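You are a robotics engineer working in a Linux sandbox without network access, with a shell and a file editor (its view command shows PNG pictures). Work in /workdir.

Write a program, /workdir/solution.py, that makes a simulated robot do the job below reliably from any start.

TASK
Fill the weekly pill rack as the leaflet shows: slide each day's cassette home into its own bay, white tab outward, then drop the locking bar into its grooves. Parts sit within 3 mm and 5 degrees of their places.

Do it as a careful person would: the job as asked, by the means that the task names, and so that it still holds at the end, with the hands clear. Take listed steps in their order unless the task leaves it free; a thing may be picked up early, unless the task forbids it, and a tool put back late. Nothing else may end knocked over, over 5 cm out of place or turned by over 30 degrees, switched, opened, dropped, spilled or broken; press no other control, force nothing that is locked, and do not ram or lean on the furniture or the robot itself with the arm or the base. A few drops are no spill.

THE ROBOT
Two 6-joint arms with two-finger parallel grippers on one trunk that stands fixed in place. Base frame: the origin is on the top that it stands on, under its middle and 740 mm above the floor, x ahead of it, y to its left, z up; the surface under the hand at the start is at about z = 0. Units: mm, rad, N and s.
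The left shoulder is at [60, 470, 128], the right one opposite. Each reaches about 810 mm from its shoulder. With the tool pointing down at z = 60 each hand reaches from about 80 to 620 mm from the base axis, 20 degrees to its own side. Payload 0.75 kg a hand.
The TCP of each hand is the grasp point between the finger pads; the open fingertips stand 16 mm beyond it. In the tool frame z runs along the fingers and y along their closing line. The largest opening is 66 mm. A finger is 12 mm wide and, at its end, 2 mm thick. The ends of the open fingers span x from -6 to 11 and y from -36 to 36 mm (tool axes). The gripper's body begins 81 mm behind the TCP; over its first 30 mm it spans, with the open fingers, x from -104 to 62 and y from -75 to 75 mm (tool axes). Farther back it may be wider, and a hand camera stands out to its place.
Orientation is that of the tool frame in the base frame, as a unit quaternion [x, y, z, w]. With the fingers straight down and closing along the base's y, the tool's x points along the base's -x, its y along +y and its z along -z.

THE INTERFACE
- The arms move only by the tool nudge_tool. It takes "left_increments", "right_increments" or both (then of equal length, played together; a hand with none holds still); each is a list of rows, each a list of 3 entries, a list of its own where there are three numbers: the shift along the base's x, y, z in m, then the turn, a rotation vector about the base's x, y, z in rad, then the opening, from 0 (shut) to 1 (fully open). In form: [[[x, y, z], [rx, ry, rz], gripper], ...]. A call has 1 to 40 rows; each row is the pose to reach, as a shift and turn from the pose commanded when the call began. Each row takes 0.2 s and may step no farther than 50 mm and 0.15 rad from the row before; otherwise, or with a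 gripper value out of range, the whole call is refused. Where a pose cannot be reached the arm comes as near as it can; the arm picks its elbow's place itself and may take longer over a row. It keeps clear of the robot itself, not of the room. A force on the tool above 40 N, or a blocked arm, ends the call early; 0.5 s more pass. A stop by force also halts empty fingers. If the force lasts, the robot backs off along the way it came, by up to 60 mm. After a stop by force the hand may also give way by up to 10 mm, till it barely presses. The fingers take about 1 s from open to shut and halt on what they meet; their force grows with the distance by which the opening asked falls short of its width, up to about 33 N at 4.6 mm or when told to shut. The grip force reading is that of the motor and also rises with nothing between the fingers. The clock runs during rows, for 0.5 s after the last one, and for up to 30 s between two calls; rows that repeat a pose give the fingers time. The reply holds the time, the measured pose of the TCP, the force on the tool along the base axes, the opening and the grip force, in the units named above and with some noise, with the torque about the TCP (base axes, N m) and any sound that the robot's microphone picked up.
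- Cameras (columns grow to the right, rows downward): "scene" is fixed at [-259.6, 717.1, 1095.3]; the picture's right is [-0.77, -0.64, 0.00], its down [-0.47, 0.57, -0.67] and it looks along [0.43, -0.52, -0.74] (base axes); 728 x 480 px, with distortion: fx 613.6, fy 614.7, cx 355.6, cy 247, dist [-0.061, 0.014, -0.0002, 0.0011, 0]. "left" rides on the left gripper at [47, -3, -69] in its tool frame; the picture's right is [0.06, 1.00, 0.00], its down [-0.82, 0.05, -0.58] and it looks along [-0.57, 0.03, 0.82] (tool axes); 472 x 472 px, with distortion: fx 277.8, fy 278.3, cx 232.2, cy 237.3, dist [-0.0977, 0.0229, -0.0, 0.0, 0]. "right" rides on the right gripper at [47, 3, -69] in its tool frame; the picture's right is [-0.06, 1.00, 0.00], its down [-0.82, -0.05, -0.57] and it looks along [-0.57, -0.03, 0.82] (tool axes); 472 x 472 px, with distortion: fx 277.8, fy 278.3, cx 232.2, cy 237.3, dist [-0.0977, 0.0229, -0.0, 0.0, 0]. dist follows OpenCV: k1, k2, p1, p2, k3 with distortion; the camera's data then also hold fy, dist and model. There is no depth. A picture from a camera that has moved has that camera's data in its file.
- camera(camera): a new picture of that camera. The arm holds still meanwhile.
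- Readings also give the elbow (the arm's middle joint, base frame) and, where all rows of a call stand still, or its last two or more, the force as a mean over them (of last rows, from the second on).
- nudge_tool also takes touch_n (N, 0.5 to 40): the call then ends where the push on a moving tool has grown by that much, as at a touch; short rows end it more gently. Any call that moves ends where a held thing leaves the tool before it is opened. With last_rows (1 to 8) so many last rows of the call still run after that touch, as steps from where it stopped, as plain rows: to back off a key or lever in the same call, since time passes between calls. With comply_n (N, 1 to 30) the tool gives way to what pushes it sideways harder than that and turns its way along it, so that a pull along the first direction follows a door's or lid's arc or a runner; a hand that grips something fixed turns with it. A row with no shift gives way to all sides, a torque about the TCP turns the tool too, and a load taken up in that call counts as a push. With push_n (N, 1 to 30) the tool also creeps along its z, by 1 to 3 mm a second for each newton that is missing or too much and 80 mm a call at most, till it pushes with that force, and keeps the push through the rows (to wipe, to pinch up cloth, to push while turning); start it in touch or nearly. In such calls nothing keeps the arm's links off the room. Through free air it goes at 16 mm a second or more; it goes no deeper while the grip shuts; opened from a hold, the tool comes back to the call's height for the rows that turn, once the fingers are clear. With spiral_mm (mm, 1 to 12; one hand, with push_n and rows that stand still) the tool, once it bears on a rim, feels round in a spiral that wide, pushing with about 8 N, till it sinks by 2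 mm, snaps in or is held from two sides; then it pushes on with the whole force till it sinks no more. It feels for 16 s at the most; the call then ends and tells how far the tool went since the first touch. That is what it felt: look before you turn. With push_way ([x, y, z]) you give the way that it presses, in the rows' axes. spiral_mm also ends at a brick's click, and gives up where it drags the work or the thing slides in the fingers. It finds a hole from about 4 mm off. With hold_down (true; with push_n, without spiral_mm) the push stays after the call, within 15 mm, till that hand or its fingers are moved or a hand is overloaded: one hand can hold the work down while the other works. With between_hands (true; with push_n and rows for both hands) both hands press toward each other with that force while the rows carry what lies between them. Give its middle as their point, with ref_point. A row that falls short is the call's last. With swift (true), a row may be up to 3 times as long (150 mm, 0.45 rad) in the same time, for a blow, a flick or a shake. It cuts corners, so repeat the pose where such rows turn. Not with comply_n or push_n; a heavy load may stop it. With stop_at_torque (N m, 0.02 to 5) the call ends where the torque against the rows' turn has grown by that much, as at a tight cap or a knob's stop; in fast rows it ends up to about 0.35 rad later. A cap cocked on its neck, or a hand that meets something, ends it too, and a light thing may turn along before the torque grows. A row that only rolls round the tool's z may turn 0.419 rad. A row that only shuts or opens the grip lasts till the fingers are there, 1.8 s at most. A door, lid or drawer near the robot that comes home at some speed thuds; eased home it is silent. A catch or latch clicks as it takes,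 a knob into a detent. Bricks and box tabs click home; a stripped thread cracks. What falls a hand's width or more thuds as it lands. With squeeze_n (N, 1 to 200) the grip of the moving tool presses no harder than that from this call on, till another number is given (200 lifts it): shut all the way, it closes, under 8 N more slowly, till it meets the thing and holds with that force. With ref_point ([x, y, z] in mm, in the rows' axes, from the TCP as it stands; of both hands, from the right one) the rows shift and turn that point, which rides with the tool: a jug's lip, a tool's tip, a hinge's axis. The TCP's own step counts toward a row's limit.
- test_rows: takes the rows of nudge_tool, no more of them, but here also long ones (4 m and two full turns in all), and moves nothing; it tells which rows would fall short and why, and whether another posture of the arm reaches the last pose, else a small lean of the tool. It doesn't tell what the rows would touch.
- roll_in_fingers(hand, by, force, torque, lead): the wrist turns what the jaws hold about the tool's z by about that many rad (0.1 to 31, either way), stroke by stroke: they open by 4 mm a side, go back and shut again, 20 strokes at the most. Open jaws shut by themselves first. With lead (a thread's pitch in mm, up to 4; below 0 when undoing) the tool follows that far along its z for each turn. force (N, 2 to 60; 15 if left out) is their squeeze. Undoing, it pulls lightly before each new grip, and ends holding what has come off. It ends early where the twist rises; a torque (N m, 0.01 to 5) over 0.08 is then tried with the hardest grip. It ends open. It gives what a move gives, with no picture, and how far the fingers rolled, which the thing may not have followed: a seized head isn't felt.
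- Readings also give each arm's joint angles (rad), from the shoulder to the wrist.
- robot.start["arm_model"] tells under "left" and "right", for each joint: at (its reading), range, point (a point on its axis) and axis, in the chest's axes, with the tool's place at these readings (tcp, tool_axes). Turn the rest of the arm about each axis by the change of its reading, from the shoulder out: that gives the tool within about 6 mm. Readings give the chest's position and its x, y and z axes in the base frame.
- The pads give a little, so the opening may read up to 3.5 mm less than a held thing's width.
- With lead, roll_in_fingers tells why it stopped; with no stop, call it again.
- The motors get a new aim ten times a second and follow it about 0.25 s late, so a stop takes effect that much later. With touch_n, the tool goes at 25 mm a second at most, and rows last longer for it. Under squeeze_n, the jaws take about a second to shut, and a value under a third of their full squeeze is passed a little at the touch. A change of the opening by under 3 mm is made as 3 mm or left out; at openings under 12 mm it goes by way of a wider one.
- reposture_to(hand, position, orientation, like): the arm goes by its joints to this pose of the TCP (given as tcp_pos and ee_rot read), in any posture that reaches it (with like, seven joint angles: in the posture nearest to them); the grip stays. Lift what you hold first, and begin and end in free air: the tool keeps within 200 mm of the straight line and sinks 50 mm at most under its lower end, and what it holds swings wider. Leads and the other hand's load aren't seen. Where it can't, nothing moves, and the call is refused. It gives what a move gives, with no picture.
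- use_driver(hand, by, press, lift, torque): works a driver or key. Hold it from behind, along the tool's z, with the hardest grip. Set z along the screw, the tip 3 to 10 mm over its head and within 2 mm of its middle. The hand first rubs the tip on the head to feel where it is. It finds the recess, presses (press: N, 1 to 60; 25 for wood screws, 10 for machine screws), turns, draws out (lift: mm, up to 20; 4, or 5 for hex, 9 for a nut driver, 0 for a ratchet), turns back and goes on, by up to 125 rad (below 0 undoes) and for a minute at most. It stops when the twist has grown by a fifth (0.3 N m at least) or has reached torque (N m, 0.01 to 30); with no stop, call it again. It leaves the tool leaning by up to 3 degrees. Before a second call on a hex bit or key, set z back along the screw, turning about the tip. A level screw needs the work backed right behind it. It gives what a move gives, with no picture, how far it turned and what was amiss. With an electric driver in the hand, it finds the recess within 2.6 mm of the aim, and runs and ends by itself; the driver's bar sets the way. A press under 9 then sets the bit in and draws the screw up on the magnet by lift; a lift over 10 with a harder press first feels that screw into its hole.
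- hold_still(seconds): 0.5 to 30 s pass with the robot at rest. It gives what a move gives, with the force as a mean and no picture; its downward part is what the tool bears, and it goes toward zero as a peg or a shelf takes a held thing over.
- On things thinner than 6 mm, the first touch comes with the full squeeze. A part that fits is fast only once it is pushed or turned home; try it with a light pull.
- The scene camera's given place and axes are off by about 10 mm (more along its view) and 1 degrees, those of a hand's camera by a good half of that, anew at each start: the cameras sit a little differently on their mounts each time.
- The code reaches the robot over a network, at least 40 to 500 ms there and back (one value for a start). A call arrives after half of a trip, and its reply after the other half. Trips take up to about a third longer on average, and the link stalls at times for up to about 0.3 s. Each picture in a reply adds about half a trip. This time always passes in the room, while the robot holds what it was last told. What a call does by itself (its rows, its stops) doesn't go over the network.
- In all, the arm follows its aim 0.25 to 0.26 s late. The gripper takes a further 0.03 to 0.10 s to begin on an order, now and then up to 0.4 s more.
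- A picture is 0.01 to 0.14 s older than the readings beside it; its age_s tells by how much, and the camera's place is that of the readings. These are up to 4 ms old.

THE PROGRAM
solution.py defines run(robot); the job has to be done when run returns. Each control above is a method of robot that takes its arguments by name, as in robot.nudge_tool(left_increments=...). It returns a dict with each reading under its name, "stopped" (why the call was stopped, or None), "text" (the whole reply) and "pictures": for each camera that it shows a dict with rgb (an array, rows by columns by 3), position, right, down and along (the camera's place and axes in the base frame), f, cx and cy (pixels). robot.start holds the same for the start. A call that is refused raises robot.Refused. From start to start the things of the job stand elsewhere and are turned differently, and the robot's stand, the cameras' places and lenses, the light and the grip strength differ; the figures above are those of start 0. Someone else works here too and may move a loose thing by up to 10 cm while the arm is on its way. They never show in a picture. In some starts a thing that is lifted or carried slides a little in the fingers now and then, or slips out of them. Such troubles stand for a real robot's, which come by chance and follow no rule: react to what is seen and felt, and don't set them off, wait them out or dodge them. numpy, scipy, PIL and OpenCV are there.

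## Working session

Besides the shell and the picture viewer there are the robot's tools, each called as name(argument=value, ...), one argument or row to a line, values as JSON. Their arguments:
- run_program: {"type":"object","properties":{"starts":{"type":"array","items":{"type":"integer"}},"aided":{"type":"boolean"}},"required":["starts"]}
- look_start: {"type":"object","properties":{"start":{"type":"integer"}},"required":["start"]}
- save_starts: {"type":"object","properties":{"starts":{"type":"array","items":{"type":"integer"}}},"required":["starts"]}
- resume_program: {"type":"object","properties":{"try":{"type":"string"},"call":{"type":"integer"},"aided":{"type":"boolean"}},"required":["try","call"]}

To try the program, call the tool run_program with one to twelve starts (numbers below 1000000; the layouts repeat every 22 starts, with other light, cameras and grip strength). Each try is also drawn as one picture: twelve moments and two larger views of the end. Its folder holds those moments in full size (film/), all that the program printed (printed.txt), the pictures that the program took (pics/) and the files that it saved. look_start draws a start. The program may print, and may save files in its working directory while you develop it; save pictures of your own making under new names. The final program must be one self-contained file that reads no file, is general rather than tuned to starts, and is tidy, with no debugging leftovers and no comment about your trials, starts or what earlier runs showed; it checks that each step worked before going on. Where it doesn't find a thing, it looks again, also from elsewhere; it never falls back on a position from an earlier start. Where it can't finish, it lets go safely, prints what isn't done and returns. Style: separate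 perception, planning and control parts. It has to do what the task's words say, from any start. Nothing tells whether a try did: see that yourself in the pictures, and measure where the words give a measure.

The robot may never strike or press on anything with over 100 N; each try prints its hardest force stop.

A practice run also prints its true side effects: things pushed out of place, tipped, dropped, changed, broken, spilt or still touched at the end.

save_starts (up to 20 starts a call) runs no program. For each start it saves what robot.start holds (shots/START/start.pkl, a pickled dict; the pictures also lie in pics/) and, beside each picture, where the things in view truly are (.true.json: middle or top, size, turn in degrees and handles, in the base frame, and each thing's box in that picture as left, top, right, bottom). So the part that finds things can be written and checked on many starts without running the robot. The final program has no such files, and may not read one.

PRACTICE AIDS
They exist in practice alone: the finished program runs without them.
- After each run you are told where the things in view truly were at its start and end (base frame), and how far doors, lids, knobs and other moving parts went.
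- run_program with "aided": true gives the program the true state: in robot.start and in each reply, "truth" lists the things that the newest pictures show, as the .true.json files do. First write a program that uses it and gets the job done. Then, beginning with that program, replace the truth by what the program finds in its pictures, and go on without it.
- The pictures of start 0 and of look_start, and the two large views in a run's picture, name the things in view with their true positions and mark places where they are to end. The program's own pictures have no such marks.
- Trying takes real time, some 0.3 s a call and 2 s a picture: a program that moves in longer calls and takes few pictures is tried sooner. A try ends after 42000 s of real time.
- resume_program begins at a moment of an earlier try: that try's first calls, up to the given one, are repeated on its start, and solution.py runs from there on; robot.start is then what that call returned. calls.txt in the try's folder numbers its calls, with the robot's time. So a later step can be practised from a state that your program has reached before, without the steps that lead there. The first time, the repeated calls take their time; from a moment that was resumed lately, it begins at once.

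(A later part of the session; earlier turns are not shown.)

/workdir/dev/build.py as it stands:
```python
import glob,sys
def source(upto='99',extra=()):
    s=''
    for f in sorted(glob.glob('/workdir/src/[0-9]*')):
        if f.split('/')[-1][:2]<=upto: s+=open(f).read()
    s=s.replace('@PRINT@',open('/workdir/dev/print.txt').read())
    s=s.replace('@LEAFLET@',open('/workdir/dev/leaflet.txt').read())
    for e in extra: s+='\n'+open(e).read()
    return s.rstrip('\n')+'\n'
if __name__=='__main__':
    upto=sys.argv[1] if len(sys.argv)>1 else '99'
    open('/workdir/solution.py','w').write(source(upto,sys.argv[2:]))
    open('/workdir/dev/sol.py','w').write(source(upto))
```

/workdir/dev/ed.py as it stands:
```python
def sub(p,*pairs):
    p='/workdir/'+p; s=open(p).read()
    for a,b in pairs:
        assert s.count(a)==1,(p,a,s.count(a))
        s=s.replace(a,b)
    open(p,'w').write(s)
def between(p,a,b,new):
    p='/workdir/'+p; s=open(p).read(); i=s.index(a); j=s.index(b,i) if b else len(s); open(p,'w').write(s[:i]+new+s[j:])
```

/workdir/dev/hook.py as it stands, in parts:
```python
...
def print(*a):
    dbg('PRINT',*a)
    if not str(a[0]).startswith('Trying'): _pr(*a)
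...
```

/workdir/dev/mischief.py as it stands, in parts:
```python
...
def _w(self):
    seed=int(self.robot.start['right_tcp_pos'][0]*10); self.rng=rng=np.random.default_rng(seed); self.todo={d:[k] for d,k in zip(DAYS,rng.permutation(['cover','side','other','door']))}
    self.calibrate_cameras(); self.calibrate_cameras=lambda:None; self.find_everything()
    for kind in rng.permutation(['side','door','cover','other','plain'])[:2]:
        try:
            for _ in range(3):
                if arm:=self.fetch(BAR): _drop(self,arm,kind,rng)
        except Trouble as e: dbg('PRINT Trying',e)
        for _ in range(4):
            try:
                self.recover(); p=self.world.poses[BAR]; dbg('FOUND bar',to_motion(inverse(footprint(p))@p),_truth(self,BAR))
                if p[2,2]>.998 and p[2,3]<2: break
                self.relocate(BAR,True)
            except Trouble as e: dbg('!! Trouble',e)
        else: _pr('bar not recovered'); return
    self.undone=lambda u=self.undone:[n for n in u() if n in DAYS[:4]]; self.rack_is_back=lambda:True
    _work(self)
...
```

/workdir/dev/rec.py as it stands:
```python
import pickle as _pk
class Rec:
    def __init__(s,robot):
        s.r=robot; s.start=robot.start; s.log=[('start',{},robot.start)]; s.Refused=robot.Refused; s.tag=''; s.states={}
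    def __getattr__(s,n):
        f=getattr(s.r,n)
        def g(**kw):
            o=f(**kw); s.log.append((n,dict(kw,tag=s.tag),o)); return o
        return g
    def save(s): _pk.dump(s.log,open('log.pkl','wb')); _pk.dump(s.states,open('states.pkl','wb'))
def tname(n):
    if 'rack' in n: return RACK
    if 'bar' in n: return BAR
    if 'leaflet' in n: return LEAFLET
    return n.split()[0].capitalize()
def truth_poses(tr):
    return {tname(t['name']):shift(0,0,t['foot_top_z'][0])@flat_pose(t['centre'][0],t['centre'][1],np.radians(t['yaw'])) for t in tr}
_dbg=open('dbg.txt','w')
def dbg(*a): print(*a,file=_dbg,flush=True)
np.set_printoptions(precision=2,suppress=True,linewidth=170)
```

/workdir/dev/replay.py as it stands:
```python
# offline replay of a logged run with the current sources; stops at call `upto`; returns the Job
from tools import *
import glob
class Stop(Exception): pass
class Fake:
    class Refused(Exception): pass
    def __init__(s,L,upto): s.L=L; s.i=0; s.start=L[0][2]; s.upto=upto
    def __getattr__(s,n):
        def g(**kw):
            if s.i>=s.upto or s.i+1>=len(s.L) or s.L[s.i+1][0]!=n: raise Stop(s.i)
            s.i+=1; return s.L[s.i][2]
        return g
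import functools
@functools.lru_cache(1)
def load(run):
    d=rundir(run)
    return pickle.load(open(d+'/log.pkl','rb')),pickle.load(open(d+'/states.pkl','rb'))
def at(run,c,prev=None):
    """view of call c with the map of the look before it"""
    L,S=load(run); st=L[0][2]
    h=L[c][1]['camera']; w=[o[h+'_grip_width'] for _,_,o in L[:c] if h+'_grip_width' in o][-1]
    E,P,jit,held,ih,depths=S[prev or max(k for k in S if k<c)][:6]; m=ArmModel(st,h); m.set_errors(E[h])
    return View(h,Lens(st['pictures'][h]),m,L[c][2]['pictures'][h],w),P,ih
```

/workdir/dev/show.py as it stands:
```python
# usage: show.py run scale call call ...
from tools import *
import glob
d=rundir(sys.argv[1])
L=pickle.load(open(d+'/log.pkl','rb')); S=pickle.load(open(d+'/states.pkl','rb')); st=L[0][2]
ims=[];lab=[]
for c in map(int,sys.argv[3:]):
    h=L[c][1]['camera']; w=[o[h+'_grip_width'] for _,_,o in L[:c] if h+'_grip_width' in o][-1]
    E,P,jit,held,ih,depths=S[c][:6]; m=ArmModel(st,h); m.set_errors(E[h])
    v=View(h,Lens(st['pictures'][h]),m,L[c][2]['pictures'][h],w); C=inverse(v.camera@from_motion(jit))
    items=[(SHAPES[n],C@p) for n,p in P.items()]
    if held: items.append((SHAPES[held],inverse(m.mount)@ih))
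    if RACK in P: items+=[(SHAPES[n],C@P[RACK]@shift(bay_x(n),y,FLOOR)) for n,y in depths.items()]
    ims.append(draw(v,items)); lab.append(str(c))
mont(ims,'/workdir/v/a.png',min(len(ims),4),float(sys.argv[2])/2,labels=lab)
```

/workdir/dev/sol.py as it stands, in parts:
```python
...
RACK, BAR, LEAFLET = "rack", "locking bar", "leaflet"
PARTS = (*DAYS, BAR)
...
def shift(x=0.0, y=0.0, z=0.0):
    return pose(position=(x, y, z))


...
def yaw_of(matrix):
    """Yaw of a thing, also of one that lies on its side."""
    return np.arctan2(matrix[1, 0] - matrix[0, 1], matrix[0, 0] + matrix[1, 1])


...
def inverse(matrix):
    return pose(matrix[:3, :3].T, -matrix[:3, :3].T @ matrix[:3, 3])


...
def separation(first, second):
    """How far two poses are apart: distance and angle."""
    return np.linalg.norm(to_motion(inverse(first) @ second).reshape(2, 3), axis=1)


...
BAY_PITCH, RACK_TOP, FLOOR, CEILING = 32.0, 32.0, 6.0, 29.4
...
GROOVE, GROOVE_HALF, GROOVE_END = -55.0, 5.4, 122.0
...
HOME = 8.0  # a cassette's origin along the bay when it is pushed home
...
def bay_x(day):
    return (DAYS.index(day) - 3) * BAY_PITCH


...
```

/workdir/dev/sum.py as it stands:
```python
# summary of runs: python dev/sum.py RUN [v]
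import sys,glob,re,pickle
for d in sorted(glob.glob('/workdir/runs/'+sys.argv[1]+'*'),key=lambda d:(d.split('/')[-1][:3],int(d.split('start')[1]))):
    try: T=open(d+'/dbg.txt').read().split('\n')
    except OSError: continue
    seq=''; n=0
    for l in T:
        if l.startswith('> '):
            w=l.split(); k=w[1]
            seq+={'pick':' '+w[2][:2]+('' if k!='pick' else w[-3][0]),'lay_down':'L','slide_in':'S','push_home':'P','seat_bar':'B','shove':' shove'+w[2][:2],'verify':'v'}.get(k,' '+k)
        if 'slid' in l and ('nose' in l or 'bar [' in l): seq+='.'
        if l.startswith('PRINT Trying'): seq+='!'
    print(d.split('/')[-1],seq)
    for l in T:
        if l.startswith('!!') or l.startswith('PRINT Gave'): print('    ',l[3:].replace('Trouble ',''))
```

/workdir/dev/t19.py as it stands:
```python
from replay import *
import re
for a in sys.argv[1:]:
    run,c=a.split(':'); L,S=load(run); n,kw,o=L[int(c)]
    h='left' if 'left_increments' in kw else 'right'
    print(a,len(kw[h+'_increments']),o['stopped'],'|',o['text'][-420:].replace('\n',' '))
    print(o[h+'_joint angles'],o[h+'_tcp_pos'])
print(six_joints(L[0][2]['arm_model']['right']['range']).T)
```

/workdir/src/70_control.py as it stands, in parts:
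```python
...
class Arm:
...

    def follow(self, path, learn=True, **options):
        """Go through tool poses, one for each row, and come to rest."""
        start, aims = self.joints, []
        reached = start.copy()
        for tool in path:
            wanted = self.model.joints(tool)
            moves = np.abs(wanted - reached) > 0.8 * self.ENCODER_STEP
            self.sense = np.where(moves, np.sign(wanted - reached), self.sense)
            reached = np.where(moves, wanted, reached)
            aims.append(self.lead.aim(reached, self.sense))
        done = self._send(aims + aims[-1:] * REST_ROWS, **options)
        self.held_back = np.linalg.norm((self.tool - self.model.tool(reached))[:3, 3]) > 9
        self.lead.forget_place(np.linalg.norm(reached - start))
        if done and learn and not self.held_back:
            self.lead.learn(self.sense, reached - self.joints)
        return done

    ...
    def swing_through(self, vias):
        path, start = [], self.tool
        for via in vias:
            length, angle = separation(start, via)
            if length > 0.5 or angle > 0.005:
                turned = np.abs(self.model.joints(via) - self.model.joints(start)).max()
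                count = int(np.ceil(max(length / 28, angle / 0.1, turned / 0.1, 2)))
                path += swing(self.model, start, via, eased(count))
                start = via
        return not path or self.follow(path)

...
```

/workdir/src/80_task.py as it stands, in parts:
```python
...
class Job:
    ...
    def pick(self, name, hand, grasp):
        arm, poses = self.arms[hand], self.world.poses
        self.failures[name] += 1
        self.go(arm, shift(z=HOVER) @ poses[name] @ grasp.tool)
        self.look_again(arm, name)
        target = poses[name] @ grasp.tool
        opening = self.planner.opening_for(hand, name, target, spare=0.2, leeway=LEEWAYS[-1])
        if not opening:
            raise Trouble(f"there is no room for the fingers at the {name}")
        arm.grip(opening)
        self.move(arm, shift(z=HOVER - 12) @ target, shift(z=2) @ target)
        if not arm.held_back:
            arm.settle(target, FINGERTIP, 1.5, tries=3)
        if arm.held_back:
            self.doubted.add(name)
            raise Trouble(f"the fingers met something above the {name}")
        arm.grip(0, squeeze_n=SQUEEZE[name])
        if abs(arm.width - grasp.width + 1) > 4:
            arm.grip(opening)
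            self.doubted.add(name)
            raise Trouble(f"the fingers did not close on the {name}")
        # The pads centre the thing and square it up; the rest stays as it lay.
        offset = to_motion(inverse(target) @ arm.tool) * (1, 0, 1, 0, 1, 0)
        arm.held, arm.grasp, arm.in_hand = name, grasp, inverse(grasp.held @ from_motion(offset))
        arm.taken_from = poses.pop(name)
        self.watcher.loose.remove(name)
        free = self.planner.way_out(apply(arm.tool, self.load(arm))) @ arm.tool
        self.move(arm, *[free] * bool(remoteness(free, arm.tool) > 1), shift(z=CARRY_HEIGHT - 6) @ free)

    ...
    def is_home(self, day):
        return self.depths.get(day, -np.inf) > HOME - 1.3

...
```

```bash
cd /workdir/dev && python t19.py 020.6:243 020.6:246 | cut -c1-500 | head -4; python - <<'E'
from replay import *
for run,cs,nm in (('020.5',(163,165,167,177,179),'wednesday'),('020.9',(227,229,237,239),'friday')):
    L,S=load(run)
    for c in cs:
        t=[(t['centre'],t['yaw']) for t in L[c][2].get('truth',[]) if nm in t['name']]
        p=S[c][1].get(nm.capitalize()) if c in S else None
        print(run,c,t,None if p is None else (p[:3,3].round(1),round(np.degrees(yaw_of(p)),1)))
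E
python show.py 020.9 .8 229 239; cp ../v/a.png ../v/b.png;  python show.py 020.5 .8 165 167 179
```

```text
020.6:243 22 None | ft_force: [-0.2, -3.4, 1.1] right_mean force: [0.13, -2.42, 1.4] right_wrist_torque: [-0.06, -0.05, 0.0] right_grip_width: 65.6 right_gripper_force: 0.0 right_joint angles: [1.503, 0.911, 0.0, 0.565, -0.22, 1.489, 0.935] right_elbow: [79.1, -196.8, 264.9] right joints allow a turn about the tool's z of: [2.094, -4.014] chest position: [-0.1, -0.0, 127.9] chest axes: [[1.0, 0.0, 0.0], [0.0, 1.0, 0.0], [0.0, 0.0, 1.0]]
[1.503, 0.911, 0.0, 0.565, -0.22, 1.489, 0.935] [144.6, 132.5, 101.5]
020.6:246 9 None | _ft_force: [-0.2, 2.6, 3.3] right_mean force: [0.86, 2.29, 2.67] right_wrist_torque: [-0.11, 0.08, 0.04] right_grip_width: 47.5 right_gripper_force: 0.0 right_joint angles: [1.504, 0.934, 0.0, 0.71, -0.225, 1.335, 0.967] right_elbow: [78.2, -193.9, 259.1] right joints allow a turn about the tool's z of: [2.094, -4.014] chest position: [-0.1, -0.0, 127.9] chest axes: [[1.0, 0.0, 0.0], [0.0, 1.0, 0.0], [0.0, 0.0, 1.0]]
[1.504, 0.934, 0.0, 0.71, -0.225, 1.335, 0.967] [143.5, 134.2, 44.2]
020.5 163 [([440.0, -449.0, 11.0], 76.0)] (array([ 445.1, -452.8,    0. ]), np.float64(75.7))
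020.5 165 [([440.0, -449.0, 11.0], 76.0)] (array([ 445. , -452.8,    0. ]), np.float64(75.7))
020.5 167 [([440.0, -449.0, 11.0], 76.0)] (array([ 444.9, -452.9,    0. ]), np.float64(75.8))
020.5 177 [([367.0, -436.0, 11.0], 76.0)] (array([ 371.2, -439.3,   -0. ]), np.float64(75.6))
020.5 179 [([367.0, -436.0, 11.0], 76.0)] (array([ 372.3, -439.6,    0. ]), np.float64(75.4))
020.9 227 [([198.0, -400.0, 11.0], -149.0)] (array([ 196.6, -401.8,    0. ]), np.float64(-149.5))
020.9 229 [([198.0, -400.0, 11.0], -149.0)] (array([ 197.1, -401.5,    0. ]), np.float64(-149.5))
020.9 237 [([199.0, -400.0, 11.0], -149.0)] (array([ 197.8, -401.5,   -0. ]), np.float64(-149.7))
020.9 239 [([199.0, -400.0, 11.0], -149.0)] (array([ 197.7, -401.3,   -0. ]), np.float64(-149.8))
```

View /workdir/v/b.png

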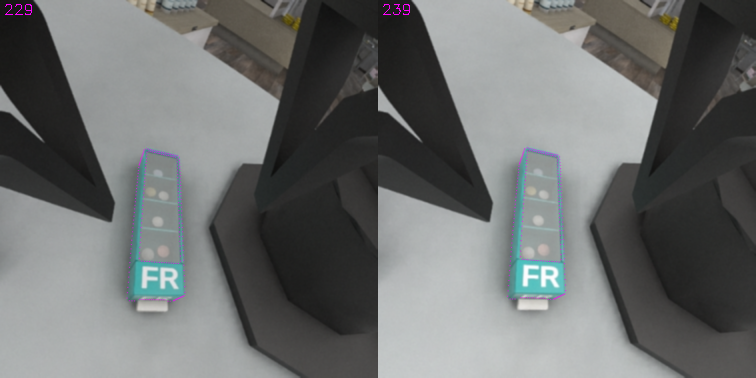

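```bash
cd /workdir/dev && python - <<'E'
from replay import *
L,S=load('020.6')
for c in (243,245,246): print(c,L[c][2]['text'][:200].replace('\n',' | '))
print(np.round(L[243][1]['right_increments'][-1][0],4),L[241][2]['right_tcp_pos'],L[243][2]['right_tcp_pos'])
print(np.round(L[246][1]['right_increments'][-1][0],4),L[245][2]['right_tcp_pos'],L[246][2]['right_tcp_pos'])
print({k:v[:3,3].round() for k,v in S[244][1].items()})
E
grep -n "^24[2-7]" ../runs/020_start6/calls.txt | cut -c1-150; python show.py 020.6 1 244; ls ../runs/020_start6/film; cat ../src/10_robot.py | sed -n 1,114p
```

```text
243 t: 511.8 | left_tcp_pos: [298.2, 470.5, 191.6] | left_ee_rot: [0.0, 1.0, 0.015, 0.026] | left_ft_force: [-2.4, -0.6, -0.9] | left_mean force: [-2.45, -0.68, -1.12] | left_wrist_torque: [0.07, -0.11, 0.08] | left_
245 t: 515.1 | left_tcp_pos: [298.2, 470.5, 191.6] | left_ee_rot: [0.0, 1.0, 0.015, 0.026] | left_ft_force: [-2.4, -0.2, -1.1] | left_mean force: [-1.99, -0.67, -0.89] | left_wrist_torque: [0.04, -0.12, 0.04] | left_
246 t: 517.5 | left_tcp_pos: [298.2, 470.5, 191.6] | left_ee_rot: [0.0, 1.0, 0.015, 0.026] | left_ft_force: [-2.7, -0.5, -0.2] | left_mean force: [-2.0, -1.1, -0.8] | left_wrist_torque: [0.07, -0.08, 0.12] | left_gri
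[-0.18  0.37  0.03] [322.8, -232.7, 77.4] [144.6, 132.5, 101.5]
[-0.    0.   -0.06] [144.5, 131.0, 97.3] [143.5, 134.2, 44.2]
{'leaflet': array([608., -66.,  -0.]), 'locking bar': array([425.,  97.,   0.]), 'Sunday': array([ 364., -417.,   -0.]), 'Saturday': array([155., 132.,   0.]), 'rack': array([ 400., -190.,   -0.])}
242:242 505.9 s camera
243:243 511.8 s nudge_tool
244:244 511.9 s camera
245:245 515.1 s nudge_tool
246:246 517.5 s nudge_tool
247:247 523.6 s nudge_tool
00_0s.png
01_44s.png
02_71s.png
03_118s.png
04_148s.png
05_211s.png
06_264s.png
07_365s.png
08_454s.png
09_628s.png
10_737s.png
11_839s.png
# ======================================================================================
# Robot model
# ======================================================================================

FULL_OPENING = 66.0
FINGERTIP = np.array([4.0, 0.0, 16.0])  # middle of the fingers' ends, in the tool frame
PADS = np.array([4.0, 0.0, 8.0])  # the point about which a held thing can swing
# One finger's outline as its camera sees it, with y counted from the finger's pad.
FINGER_OUTLINE = np.array([[-24.6, 6.49, -50.0], [-1.0, -0.11, 14.9], [8.92, 0.27, 15.95],
                           [15.8, 17.14, -20.0]])
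FINGER_ROOT = np.array([[27.5, 0.0, -43.0], [27.5, 40.0, -43.0]])
FINGERS_DOWN = pose(np.diag([-1.0, 1.0, -1.0]))


def tool_pose(position, heading, pitch=0.0):
    """Fingers down, camera looking along the heading; a positive pitch points them ahead."""
    return shift(*position) @ turn(2, heading) @ turn(1, -pitch) @ FINGERS_DOWN


def six_joints(values):
    """The readings list seven joints, of which the third is fixed."""
    return np.delete(np.array(values, float), 2, axis=0)


class Kinematics:
    """An arm as built: waist, shoulder, elbow and a wrist whose three axes meet."""

    def __init__(self, start, hand):
        model = start["arm_model"][hand]
        points, axes, angles = (six_joints(model[key]) for key in ("point", "axis", "at"))
        self.limits = six_joints(model["range"])
        self.shoulder = points[1] + start["chest position"]
        self.sign = np.sign(axes[0, 2])
        upper = points[2] - points[1]
        self.upper = np.linalg.norm(upper)
        self.fore = np.linalg.norm(points[4] - points[2])
        self.hand = np.linalg.norm(model["tcp"] - points[4])
        self.kink = np.arctan2(upper @ np.cross(axes[1], Z), upper[2]) - angles[1]

    def chain(self, q):
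        """The tool's pose, and each joint's point and axis."""
        frame = shift(*self.shoulder) @ turn(2, self.sign * q[0])
        elbow = apply(frame @ turn(1, q[1] + self.kink), self.upper * Z)
        forearm = pose(frame[:3, :3], elbow) @ turn(1, q[1] + q[2] - np.pi / 2)
        wrist = forearm @ shift(self.fore) @ turn(0, self.sign * q[3])
        hand = wrist @ turn(1, q[4]) @ turn(0, self.sign * q[5])
        points = [self.shoulder, self.shoulder, elbow] + [wrist[:3, 3]] * 3
        axes = [self.sign * Z, frame[:3, 1], frame[:3, 1], self.sign * forearm[:3, 0],
                wrist[:3, 1], self.sign * hand[:3, 0]]
        return hand @ shift(self.hand) @ turn(1, np.pi / 2), np.array(points), np.array(axes)

    def forward(self, q):
        return self.chain(q)[0]

    def backward(self, tool):
        """Joint angles, elbow up, for a tool pose, or as near to it as the arm reaches."""
        wrist = tool[:3, 3] - self.hand * tool[:3, 2] - self.shoulder
        length, a, b = np.linalg.norm(wrist), self.upper, self.fore
        reach = np.clip(length, 100, 0.998 * (a + b))
        bearing = np.arctan2(wrist[1], wrist[0])
        lean = np.arccos(wrist[2] / length) - np.arccos((a * a + reach**2 - b * b) / (2 * a * reach))
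        bend = np.arccos((reach**2 - a * a - b * b) / (2 * a * b))
        forearm = turn(2, bearing) @ turn(1, lean + bend - np.pi / 2)
        m = forearm.T @ tool @ turn(1, -np.pi / 2)
        return np.array([self.sign * bearing, lean - self.kink, bend + self.kink,
                         self.sign * np.arctan2(m[1, 0], -m[2, 0]),
                         np.arccos(np.clip(m[0, 0], -1, 1)),
                         self.sign * np.arctan2(m[0, 1], m[0, 2])])


class ArmModel:
    """Where the tool and its camera truly are at given joint readings.

    The 18 errors are the joints' zero offsets, the base's pose and the camera's mount.
    """

    ERROR_SIZES = np.array([0.02, 0.015, 0.015, 0.035, 0.04, 0.035]
                           + [3.0] * 3 + [0.007] * 3 + [4.0] * 3 + [0.009] * 3)

    def __init__(self, start, hand):
        self.built = Kinematics(start, hand)
        tool = self.built.forward(six_joints(start[f"{hand}_joint angles"]))
        self.given_mount = inverse(tool) @ given_camera_pose(start["pictures"][hand])
        self.foot = shift(*self.built.shoulder[:2])
        self.set_errors(np.zeros(18))

    def set_errors(self, errors):
        self.errors = errors
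        self.base = self.foot @ from_motion(errors[6:12]) @ inverse(self.foot)
        self.mount = self.given_mount @ from_motion(errors[12:])

    def tool(self, joints):
        return self.base @ self.built.forward(joints + self.errors[:6])

    def camera(self, joints):
        return self.tool(joints) @ self.mount

    def joints(self, tool):
        return self.built.backward(inverse(self.base) @ tool) - self.errors[:6]

    def camera_sensitivity(self, joints):
        """The camera's pose, and how it moves in its own frame with each error."""
        tool, points, axes = self.built.chain(joints + self.errors[:6])
        into_camera = adjoint(inverse(tool @ self.mount))
        by_joint = into_camera @ np.c_[np.cross(points, axes), axes].T
        return (self.base @ tool @ self.mount,
                np.c_[by_joint, into_camera @ adjoint(self.foot), np.eye(6)])


def given_camera_pose(picture):
    axes = np.c_[picture["right"], picture["down"], picture["along"]]
    return pose(Rotation.from_matrix(axes).as_matrix(), picture["position"])
```

View /workdir/v/a.png

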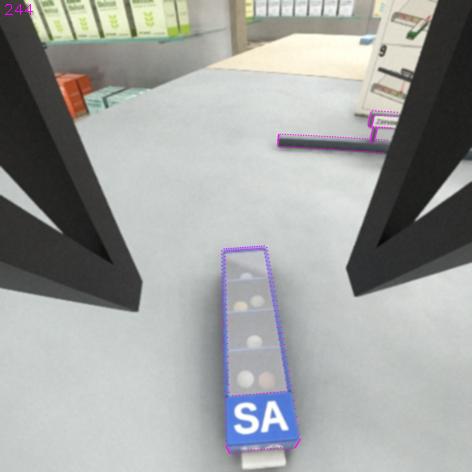

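```bash
cd /workdir && python - <<'E'
import sys; sys.path.insert(0,'dev')
from ed import *
sub('src/70_control.py',("def follow(self, path, learn=True, **options):\n        \"\"\"Go through tool poses, one for each row, and come to rest.\"\"\"",
"def follow(self, path, learn=True, slack=9.0, **options):\n        \"\"\"Go through tool poses, one for each row, and come to rest within `slack` of the last.\"\"\""),
("[:3, 3]) > 9\n","[:3, 3]) > slack\n"),("return not path or self.follow(path)","return not path or self.follow(path, slack=24)"))
sub('src/80_task.py',("if abs(arm.width - grasp.width + 1) > 4:","if not -5 < arm.width - grasp.width < 6:"))
E
python dev/build.py 99 dev/rec.py dev/hook.py; cd dev; time python dry.py 0 0 22 | cut -c1-150 | tail -4
```

```text
19 6s gap 33 14  MorSP TulSP WerSP ThrSP FrrL FrrSP SarSP SurSP lolL lorB []
20 7s gap 7 39  TurL MorL MorSP TurSP WerSP ThrSP FrrSP SarSP SurSP lolL lorB []
21 7s gap 4 61  WerL MorSP TulSP WerSP ThlL ThrSP FrrSP SalL SarSP SurSP lolB []
22 of 22
real	1m33.134s
user	2m58.343s
sys	0m0.696s
```

run_program(
  starts=[5,40,41,42,43,45],
  aided=true,
)

```text
start 5: the program ran to its end; ended at 1070 s after 440 calls; force stops 0; side effects: none; picture: runs/021_start5/film.png
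truly, at the start (base frame, mm): weekly pill rack middle [284.0, -60.0, 16.0], turned 174.0 degrees; monday pill cassette middle [233.0, -398.0, 11.0], turned -100.0 degrees; tuesday pill cassette middle [179.0, 262.0, 11.0], turned 110.0 degrees; wednesday pill cassette middle [438.0, -449.0, 11.0], turned 76.0 degrees; thursday pill cassette middle [262.0, 73.0, 11.0], turned -92.0 degrees; friday pill cassette middle [311.0, -263.0, 11.0], turned -131.0 degrees; saturday pill cassette middle [248.0, 160.0, 11.0], turned 93.0 degrees; sunday pill cassette middle [559.0, -332.0, 11.0], turned -58.0 degrees; locking bar middle [358.0, 158.0, 22.0], turned -91.0 degrees; leaflet middle [565.0, -29.0, 133.0], turned -99.0 degrees
truly, at the end (base frame, mm): weekly pill rack middle [280.0, -70.0, 16.0], turned 177.0 degrees; monday pill cassette middle [376.0, -82.0, 17.0], turned 177.0 degrees; tuesday pill cassette middle [344.0, -80.0, 17.0], turned 177.0 degrees; wednesday pill cassette middle [312.0, -79.0, 17.0], turned 177.0 degrees; thursday pill cassette middle [280.0, -78.0, 17.0], turned 177.0 degrees; friday pill cassette middle [247.0, -76.0, 17.0], turned 177.0 degrees; saturday pill cassette middle [216.0, -74.0, 17.0], turned 177.0 degrees; sunday pill cassette middle [183.0, -73.0, 17.0], turned 177.0 degrees; locking bar middle [283.0, -15.0, 28.0], turned 177.0 degrees
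The rack is filled and locked.

start 40: the program ran to its end; ended at 710 s after 340 calls; force stops 0; side effects: none; picture: runs/021_start40/film.png
truly, at the start (base frame, mm): weekly pill rack middle [382.0, -30.0, 16.0], turned -92.0 degrees; monday pill cassette middle [196.0, -73.0, 11.0], turned 79.0 degrees; tuesday pill cassette middle [225.0, 25.0, 11.0], turned 2.0 degrees; wednesday pill cassette middle [233.0, -189.0, 11.0], turned 62.0 degrees; thursday pill cassette middle [183.0, 157.0, 11.0], turned -83.0 degrees; friday pill cassette middle [248.0, -343.0, 11.0], turned -105.0 degrees; saturday pill cassette middle [313.0, 247.0, 11.0], turned 129.0 degrees; sunday pill cassette middle [422.0, -410.0, 11.0], turned -21.0 degrees; locking bar middle [423.0, 256.0, 22.0], turned -95.0 degrees; leaflet middle [621.0, -93.0, 133.0], turned -88.0 degrees
truly, at the end (base frame, mm): weekly pill rack middle [401.0, -29.0, 16.0], turned -94.0 degrees; monday pill cassette middle [416.0, 66.0, 17.0], turned -94.0 degrees; tuesday pill cassette middle [413.0, 34.0, 17.0], turned -94.0 degrees; wednesday pill cassette middle [411.0, 2.0, 17.0], turned -94.0 degrees; thursday pill cassette middle [409.0, -30.0, 17.0], turned -94.0 degrees; friday pill cassette middle [406.0, -61.0, 17.0], turned -94.0 degrees; saturday pill cassette middle [404.0, -93.0, 17.0], turned -94.0 degrees; sunday pill cassette middle [402.0, -126.0, 17.0], turned -94.0 degrees; locking bar middle [346.0, -26.0, 28.0], turned -94.0 degrees
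The rack is filled and locked.

start 41: the program ran to its end; ended at 724 s after 352 calls; force stops 0; side effects: none; picture: runs/021_start41/film.png
truly, at the start (base frame, mm): weekly pill rack middle [391.0, -87.0, 16.0], turned -93.0 degrees; monday pill cassette middle [257.0, -178.0, 11.0], turned 174.0 degrees; tuesday pill cassette middle [229.0, 217.0, 11.0], turned -120.0 degrees; wednesday pill cassette middle [279.0, -324.0, 11.0], turned 59.0 degrees; thursday pill cassette middle [135.0, -175.0, 11.0], turned -6.0 degrees; friday pill cassette middle [216.0, -476.0, 11.0], turned -121.0 degrees; saturday pill cassette middle [158.0, 69.0, 11.0], turned 129.0 degrees; sunday pill cassette middle [400.0, -336.0, 11.0], turned 132.0 degrees; locking bar middle [372.0, 220.0, 22.0], turned -71.0 degrees; leaflet middle [615.0, -98.0, 133.0], turned -91.0 degrees
truly, at the end (base frame, mm): weekly pill rack middle [400.0, -85.0, 16.0], turned -91.0 degrees; monday pill cassette middle [409.0, 11.0, 17.0], turned -91.0 degrees; tuesday pill cassette middle [409.0, -21.0, 17.0], turned -91.0 degrees; wednesday pill cassette middle [408.0, -54.0, 17.0], turned -91.0 degrees; thursday pill cassette middle [408.0, -86.0, 17.0], turned -91.0 degrees; saturday pill cassette middle [406.0, -150.0, 17.0], turned -91.0 degrees; sunday pill cassette middle [406.0, -182.0, 17.0], turned -91.0 degrees; locking bar middle [344.0, -84.0, 28.0], turned -91.0 degrees
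The rack is filled and locked.

start 42: the program ran to its end; ended at 754 s after 387 calls; force stops 0; side effects: none; picture: runs/021_start42/film.png
truly, at the start (base frame, mm): weekly pill rack middle [393.0, -155.0, 16.0], turned -89.0 degrees; monday pill cassette middle [239.0, -178.0, 11.0], turned 147.0 degrees; tuesday pill cassette middle [227.0, -39.0, 11.0], turned -132.0 degrees; wednesday pill cassette middle [227.0, -357.0, 11.0], turned 96.0 degrees; thursday pill cassette middle [335.0, 79.0, 11.0], turned -2.0 degrees; friday pill cassette middle [308.0, -535.0, 11.0], turned 129.0 degrees; saturday pill cassette middle [128.0, 100.0, 11.0], turned -59.0 degrees; sunday pill cassette middle [458.0, -400.0, 11.0], turned -94.0 degrees; locking bar middle [439.0, 201.0, 22.0], turned -110.0 degrees; leaflet middle [612.0, -21.0, 133.0], turned -89.0 degrees
truly, at the end (base frame, mm): weekly pill rack middle [409.0, -151.0, 16.0], turned -89.0 degrees; monday pill cassette middle [415.0, -54.0, 17.0], turned -89.0 degrees; tuesday pill cassette middle [415.0, -86.0, 17.0], turned -89.0 degrees; wednesday pill cassette middle [416.0, -118.0, 17.0], turned -89.0 degrees; sunday pill cassette middle [419.0, -247.0, 17.0], turned -89.0 degrees; locking bar middle [354.0, -152.0, 28.0], turned -89.0 degrees
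The rack is filled and locked.

start 43: the program ran to its end; ended at 757 s after 379 calls; force stops 0; side effects: none; picture: runs/021_start43/film.png
truly, at the start (base frame, mm): weekly pill rack middle [347.0, -96.0, 16.0], turned -99.0 degrees; monday pill cassette middle [330.0, -375.0, 11.0], turned 66.0 degrees; tuesday pill cassette middle [226.0, 258.0, 11.0], turned -86.0 degrees; wednesday pill cassette middle [193.0, -43.0, 11.0], turned -8.0 degrees; thursday pill cassette middle [535.0, 242.0, 11.0], turned -29.0 degrees; friday pill cassette middle [498.0, -367.0, 11.0], turned -20.0 degrees; saturday pill cassette middle [188.0, 155.0, 11.0], turned 118.0 degrees; sunday pill cassette middle [117.0, -223.0, 11.0], turned -58.0 degrees; locking bar middle [398.0, 271.0, 22.0], turned -90.0 degrees
truly, at the end (base frame, mm): weekly pill rack middle [354.0, -97.0, 16.0], turned -98.0 degrees; monday pill cassette middle [376.0, -3.0, 17.0], turned -98.0 degrees; tuesday pill cassette middle [371.0, -34.0, 17.0], turned -98.0 degrees; wednesday pill cassette middle [367.0, -66.0, 17.0], turned -98.0 degrees; saturday pill cassette middle [353.0, -162.0, 17.0], turned -98.0 degrees; sunday pill cassette middle [348.0, -193.0, 17.0], turned -98.0 degrees; locking bar middle [300.0, -89.0, 28.0], turned -98.0 degrees
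The rack is filled and locked.

start 45: the program ran to its end; ended at 862 s after 411 calls; force stops 0; side effects: none; picture: runs/021_start45/film.png
truly, at the start (base frame, mm): weekly pill rack middle [255.0, -123.0, 16.0], turned -96.0 degrees; monday pill cassette middle [444.0, -26.0, 11.0], turned 132.0 degrees; tuesday pill cassette middle [185.0, 275.0, 11.0], turned -53.0 degrees; wednesday pill cassette middle [174.0, -328.0, 11.0], turned -177.0 degrees; thursday pill cassette middle [309.0, 44.0, 11.0], turned 88.0 degrees; friday pill cassette middle [288.0, -345.0, 11.0], turned -90.0 degrees; saturday pill cassette middle [340.0, 134.0, 11.0], turned -145.0 degrees; sunday pill cassette middle [456.0, -282.0, 11.0], turned -175.0 degrees; locking bar middle [446.0, 155.0, 22.0], turned -102.0 degrees; leaflet middle [624.0, -115.0, 133.0], turned -92.0 degrees
truly, at the end (base frame, mm): weekly pill rack middle [269.0, -121.0, 16.0], turned -93.0 degrees; monday pill cassette middle [282.0, -26.0, 17.0], turned -93.0 degrees; tuesday pill cassette middle [280.0, -58.0, 17.0], turned -93.0 degrees; wednesday pill cassette middle [279.0, -89.0, 17.0], turned -93.0 degrees; thursday pill cassette middle [277.0, -122.0, 17.0], turned -93.0 degrees; friday pill cassette middle [275.0, -154.0, 17.0], turned -93.0 degrees; saturday pill cassette middle [274.0, -186.0, 17.0], turned -93.0 degrees; sunday pill cassette middle [272.0, -218.0, 17.0], turned -93.0 degrees; locking bar middle [214.0, -118.0, 28.0], turned -93.0 degrees
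The rack is filled and locked.
```

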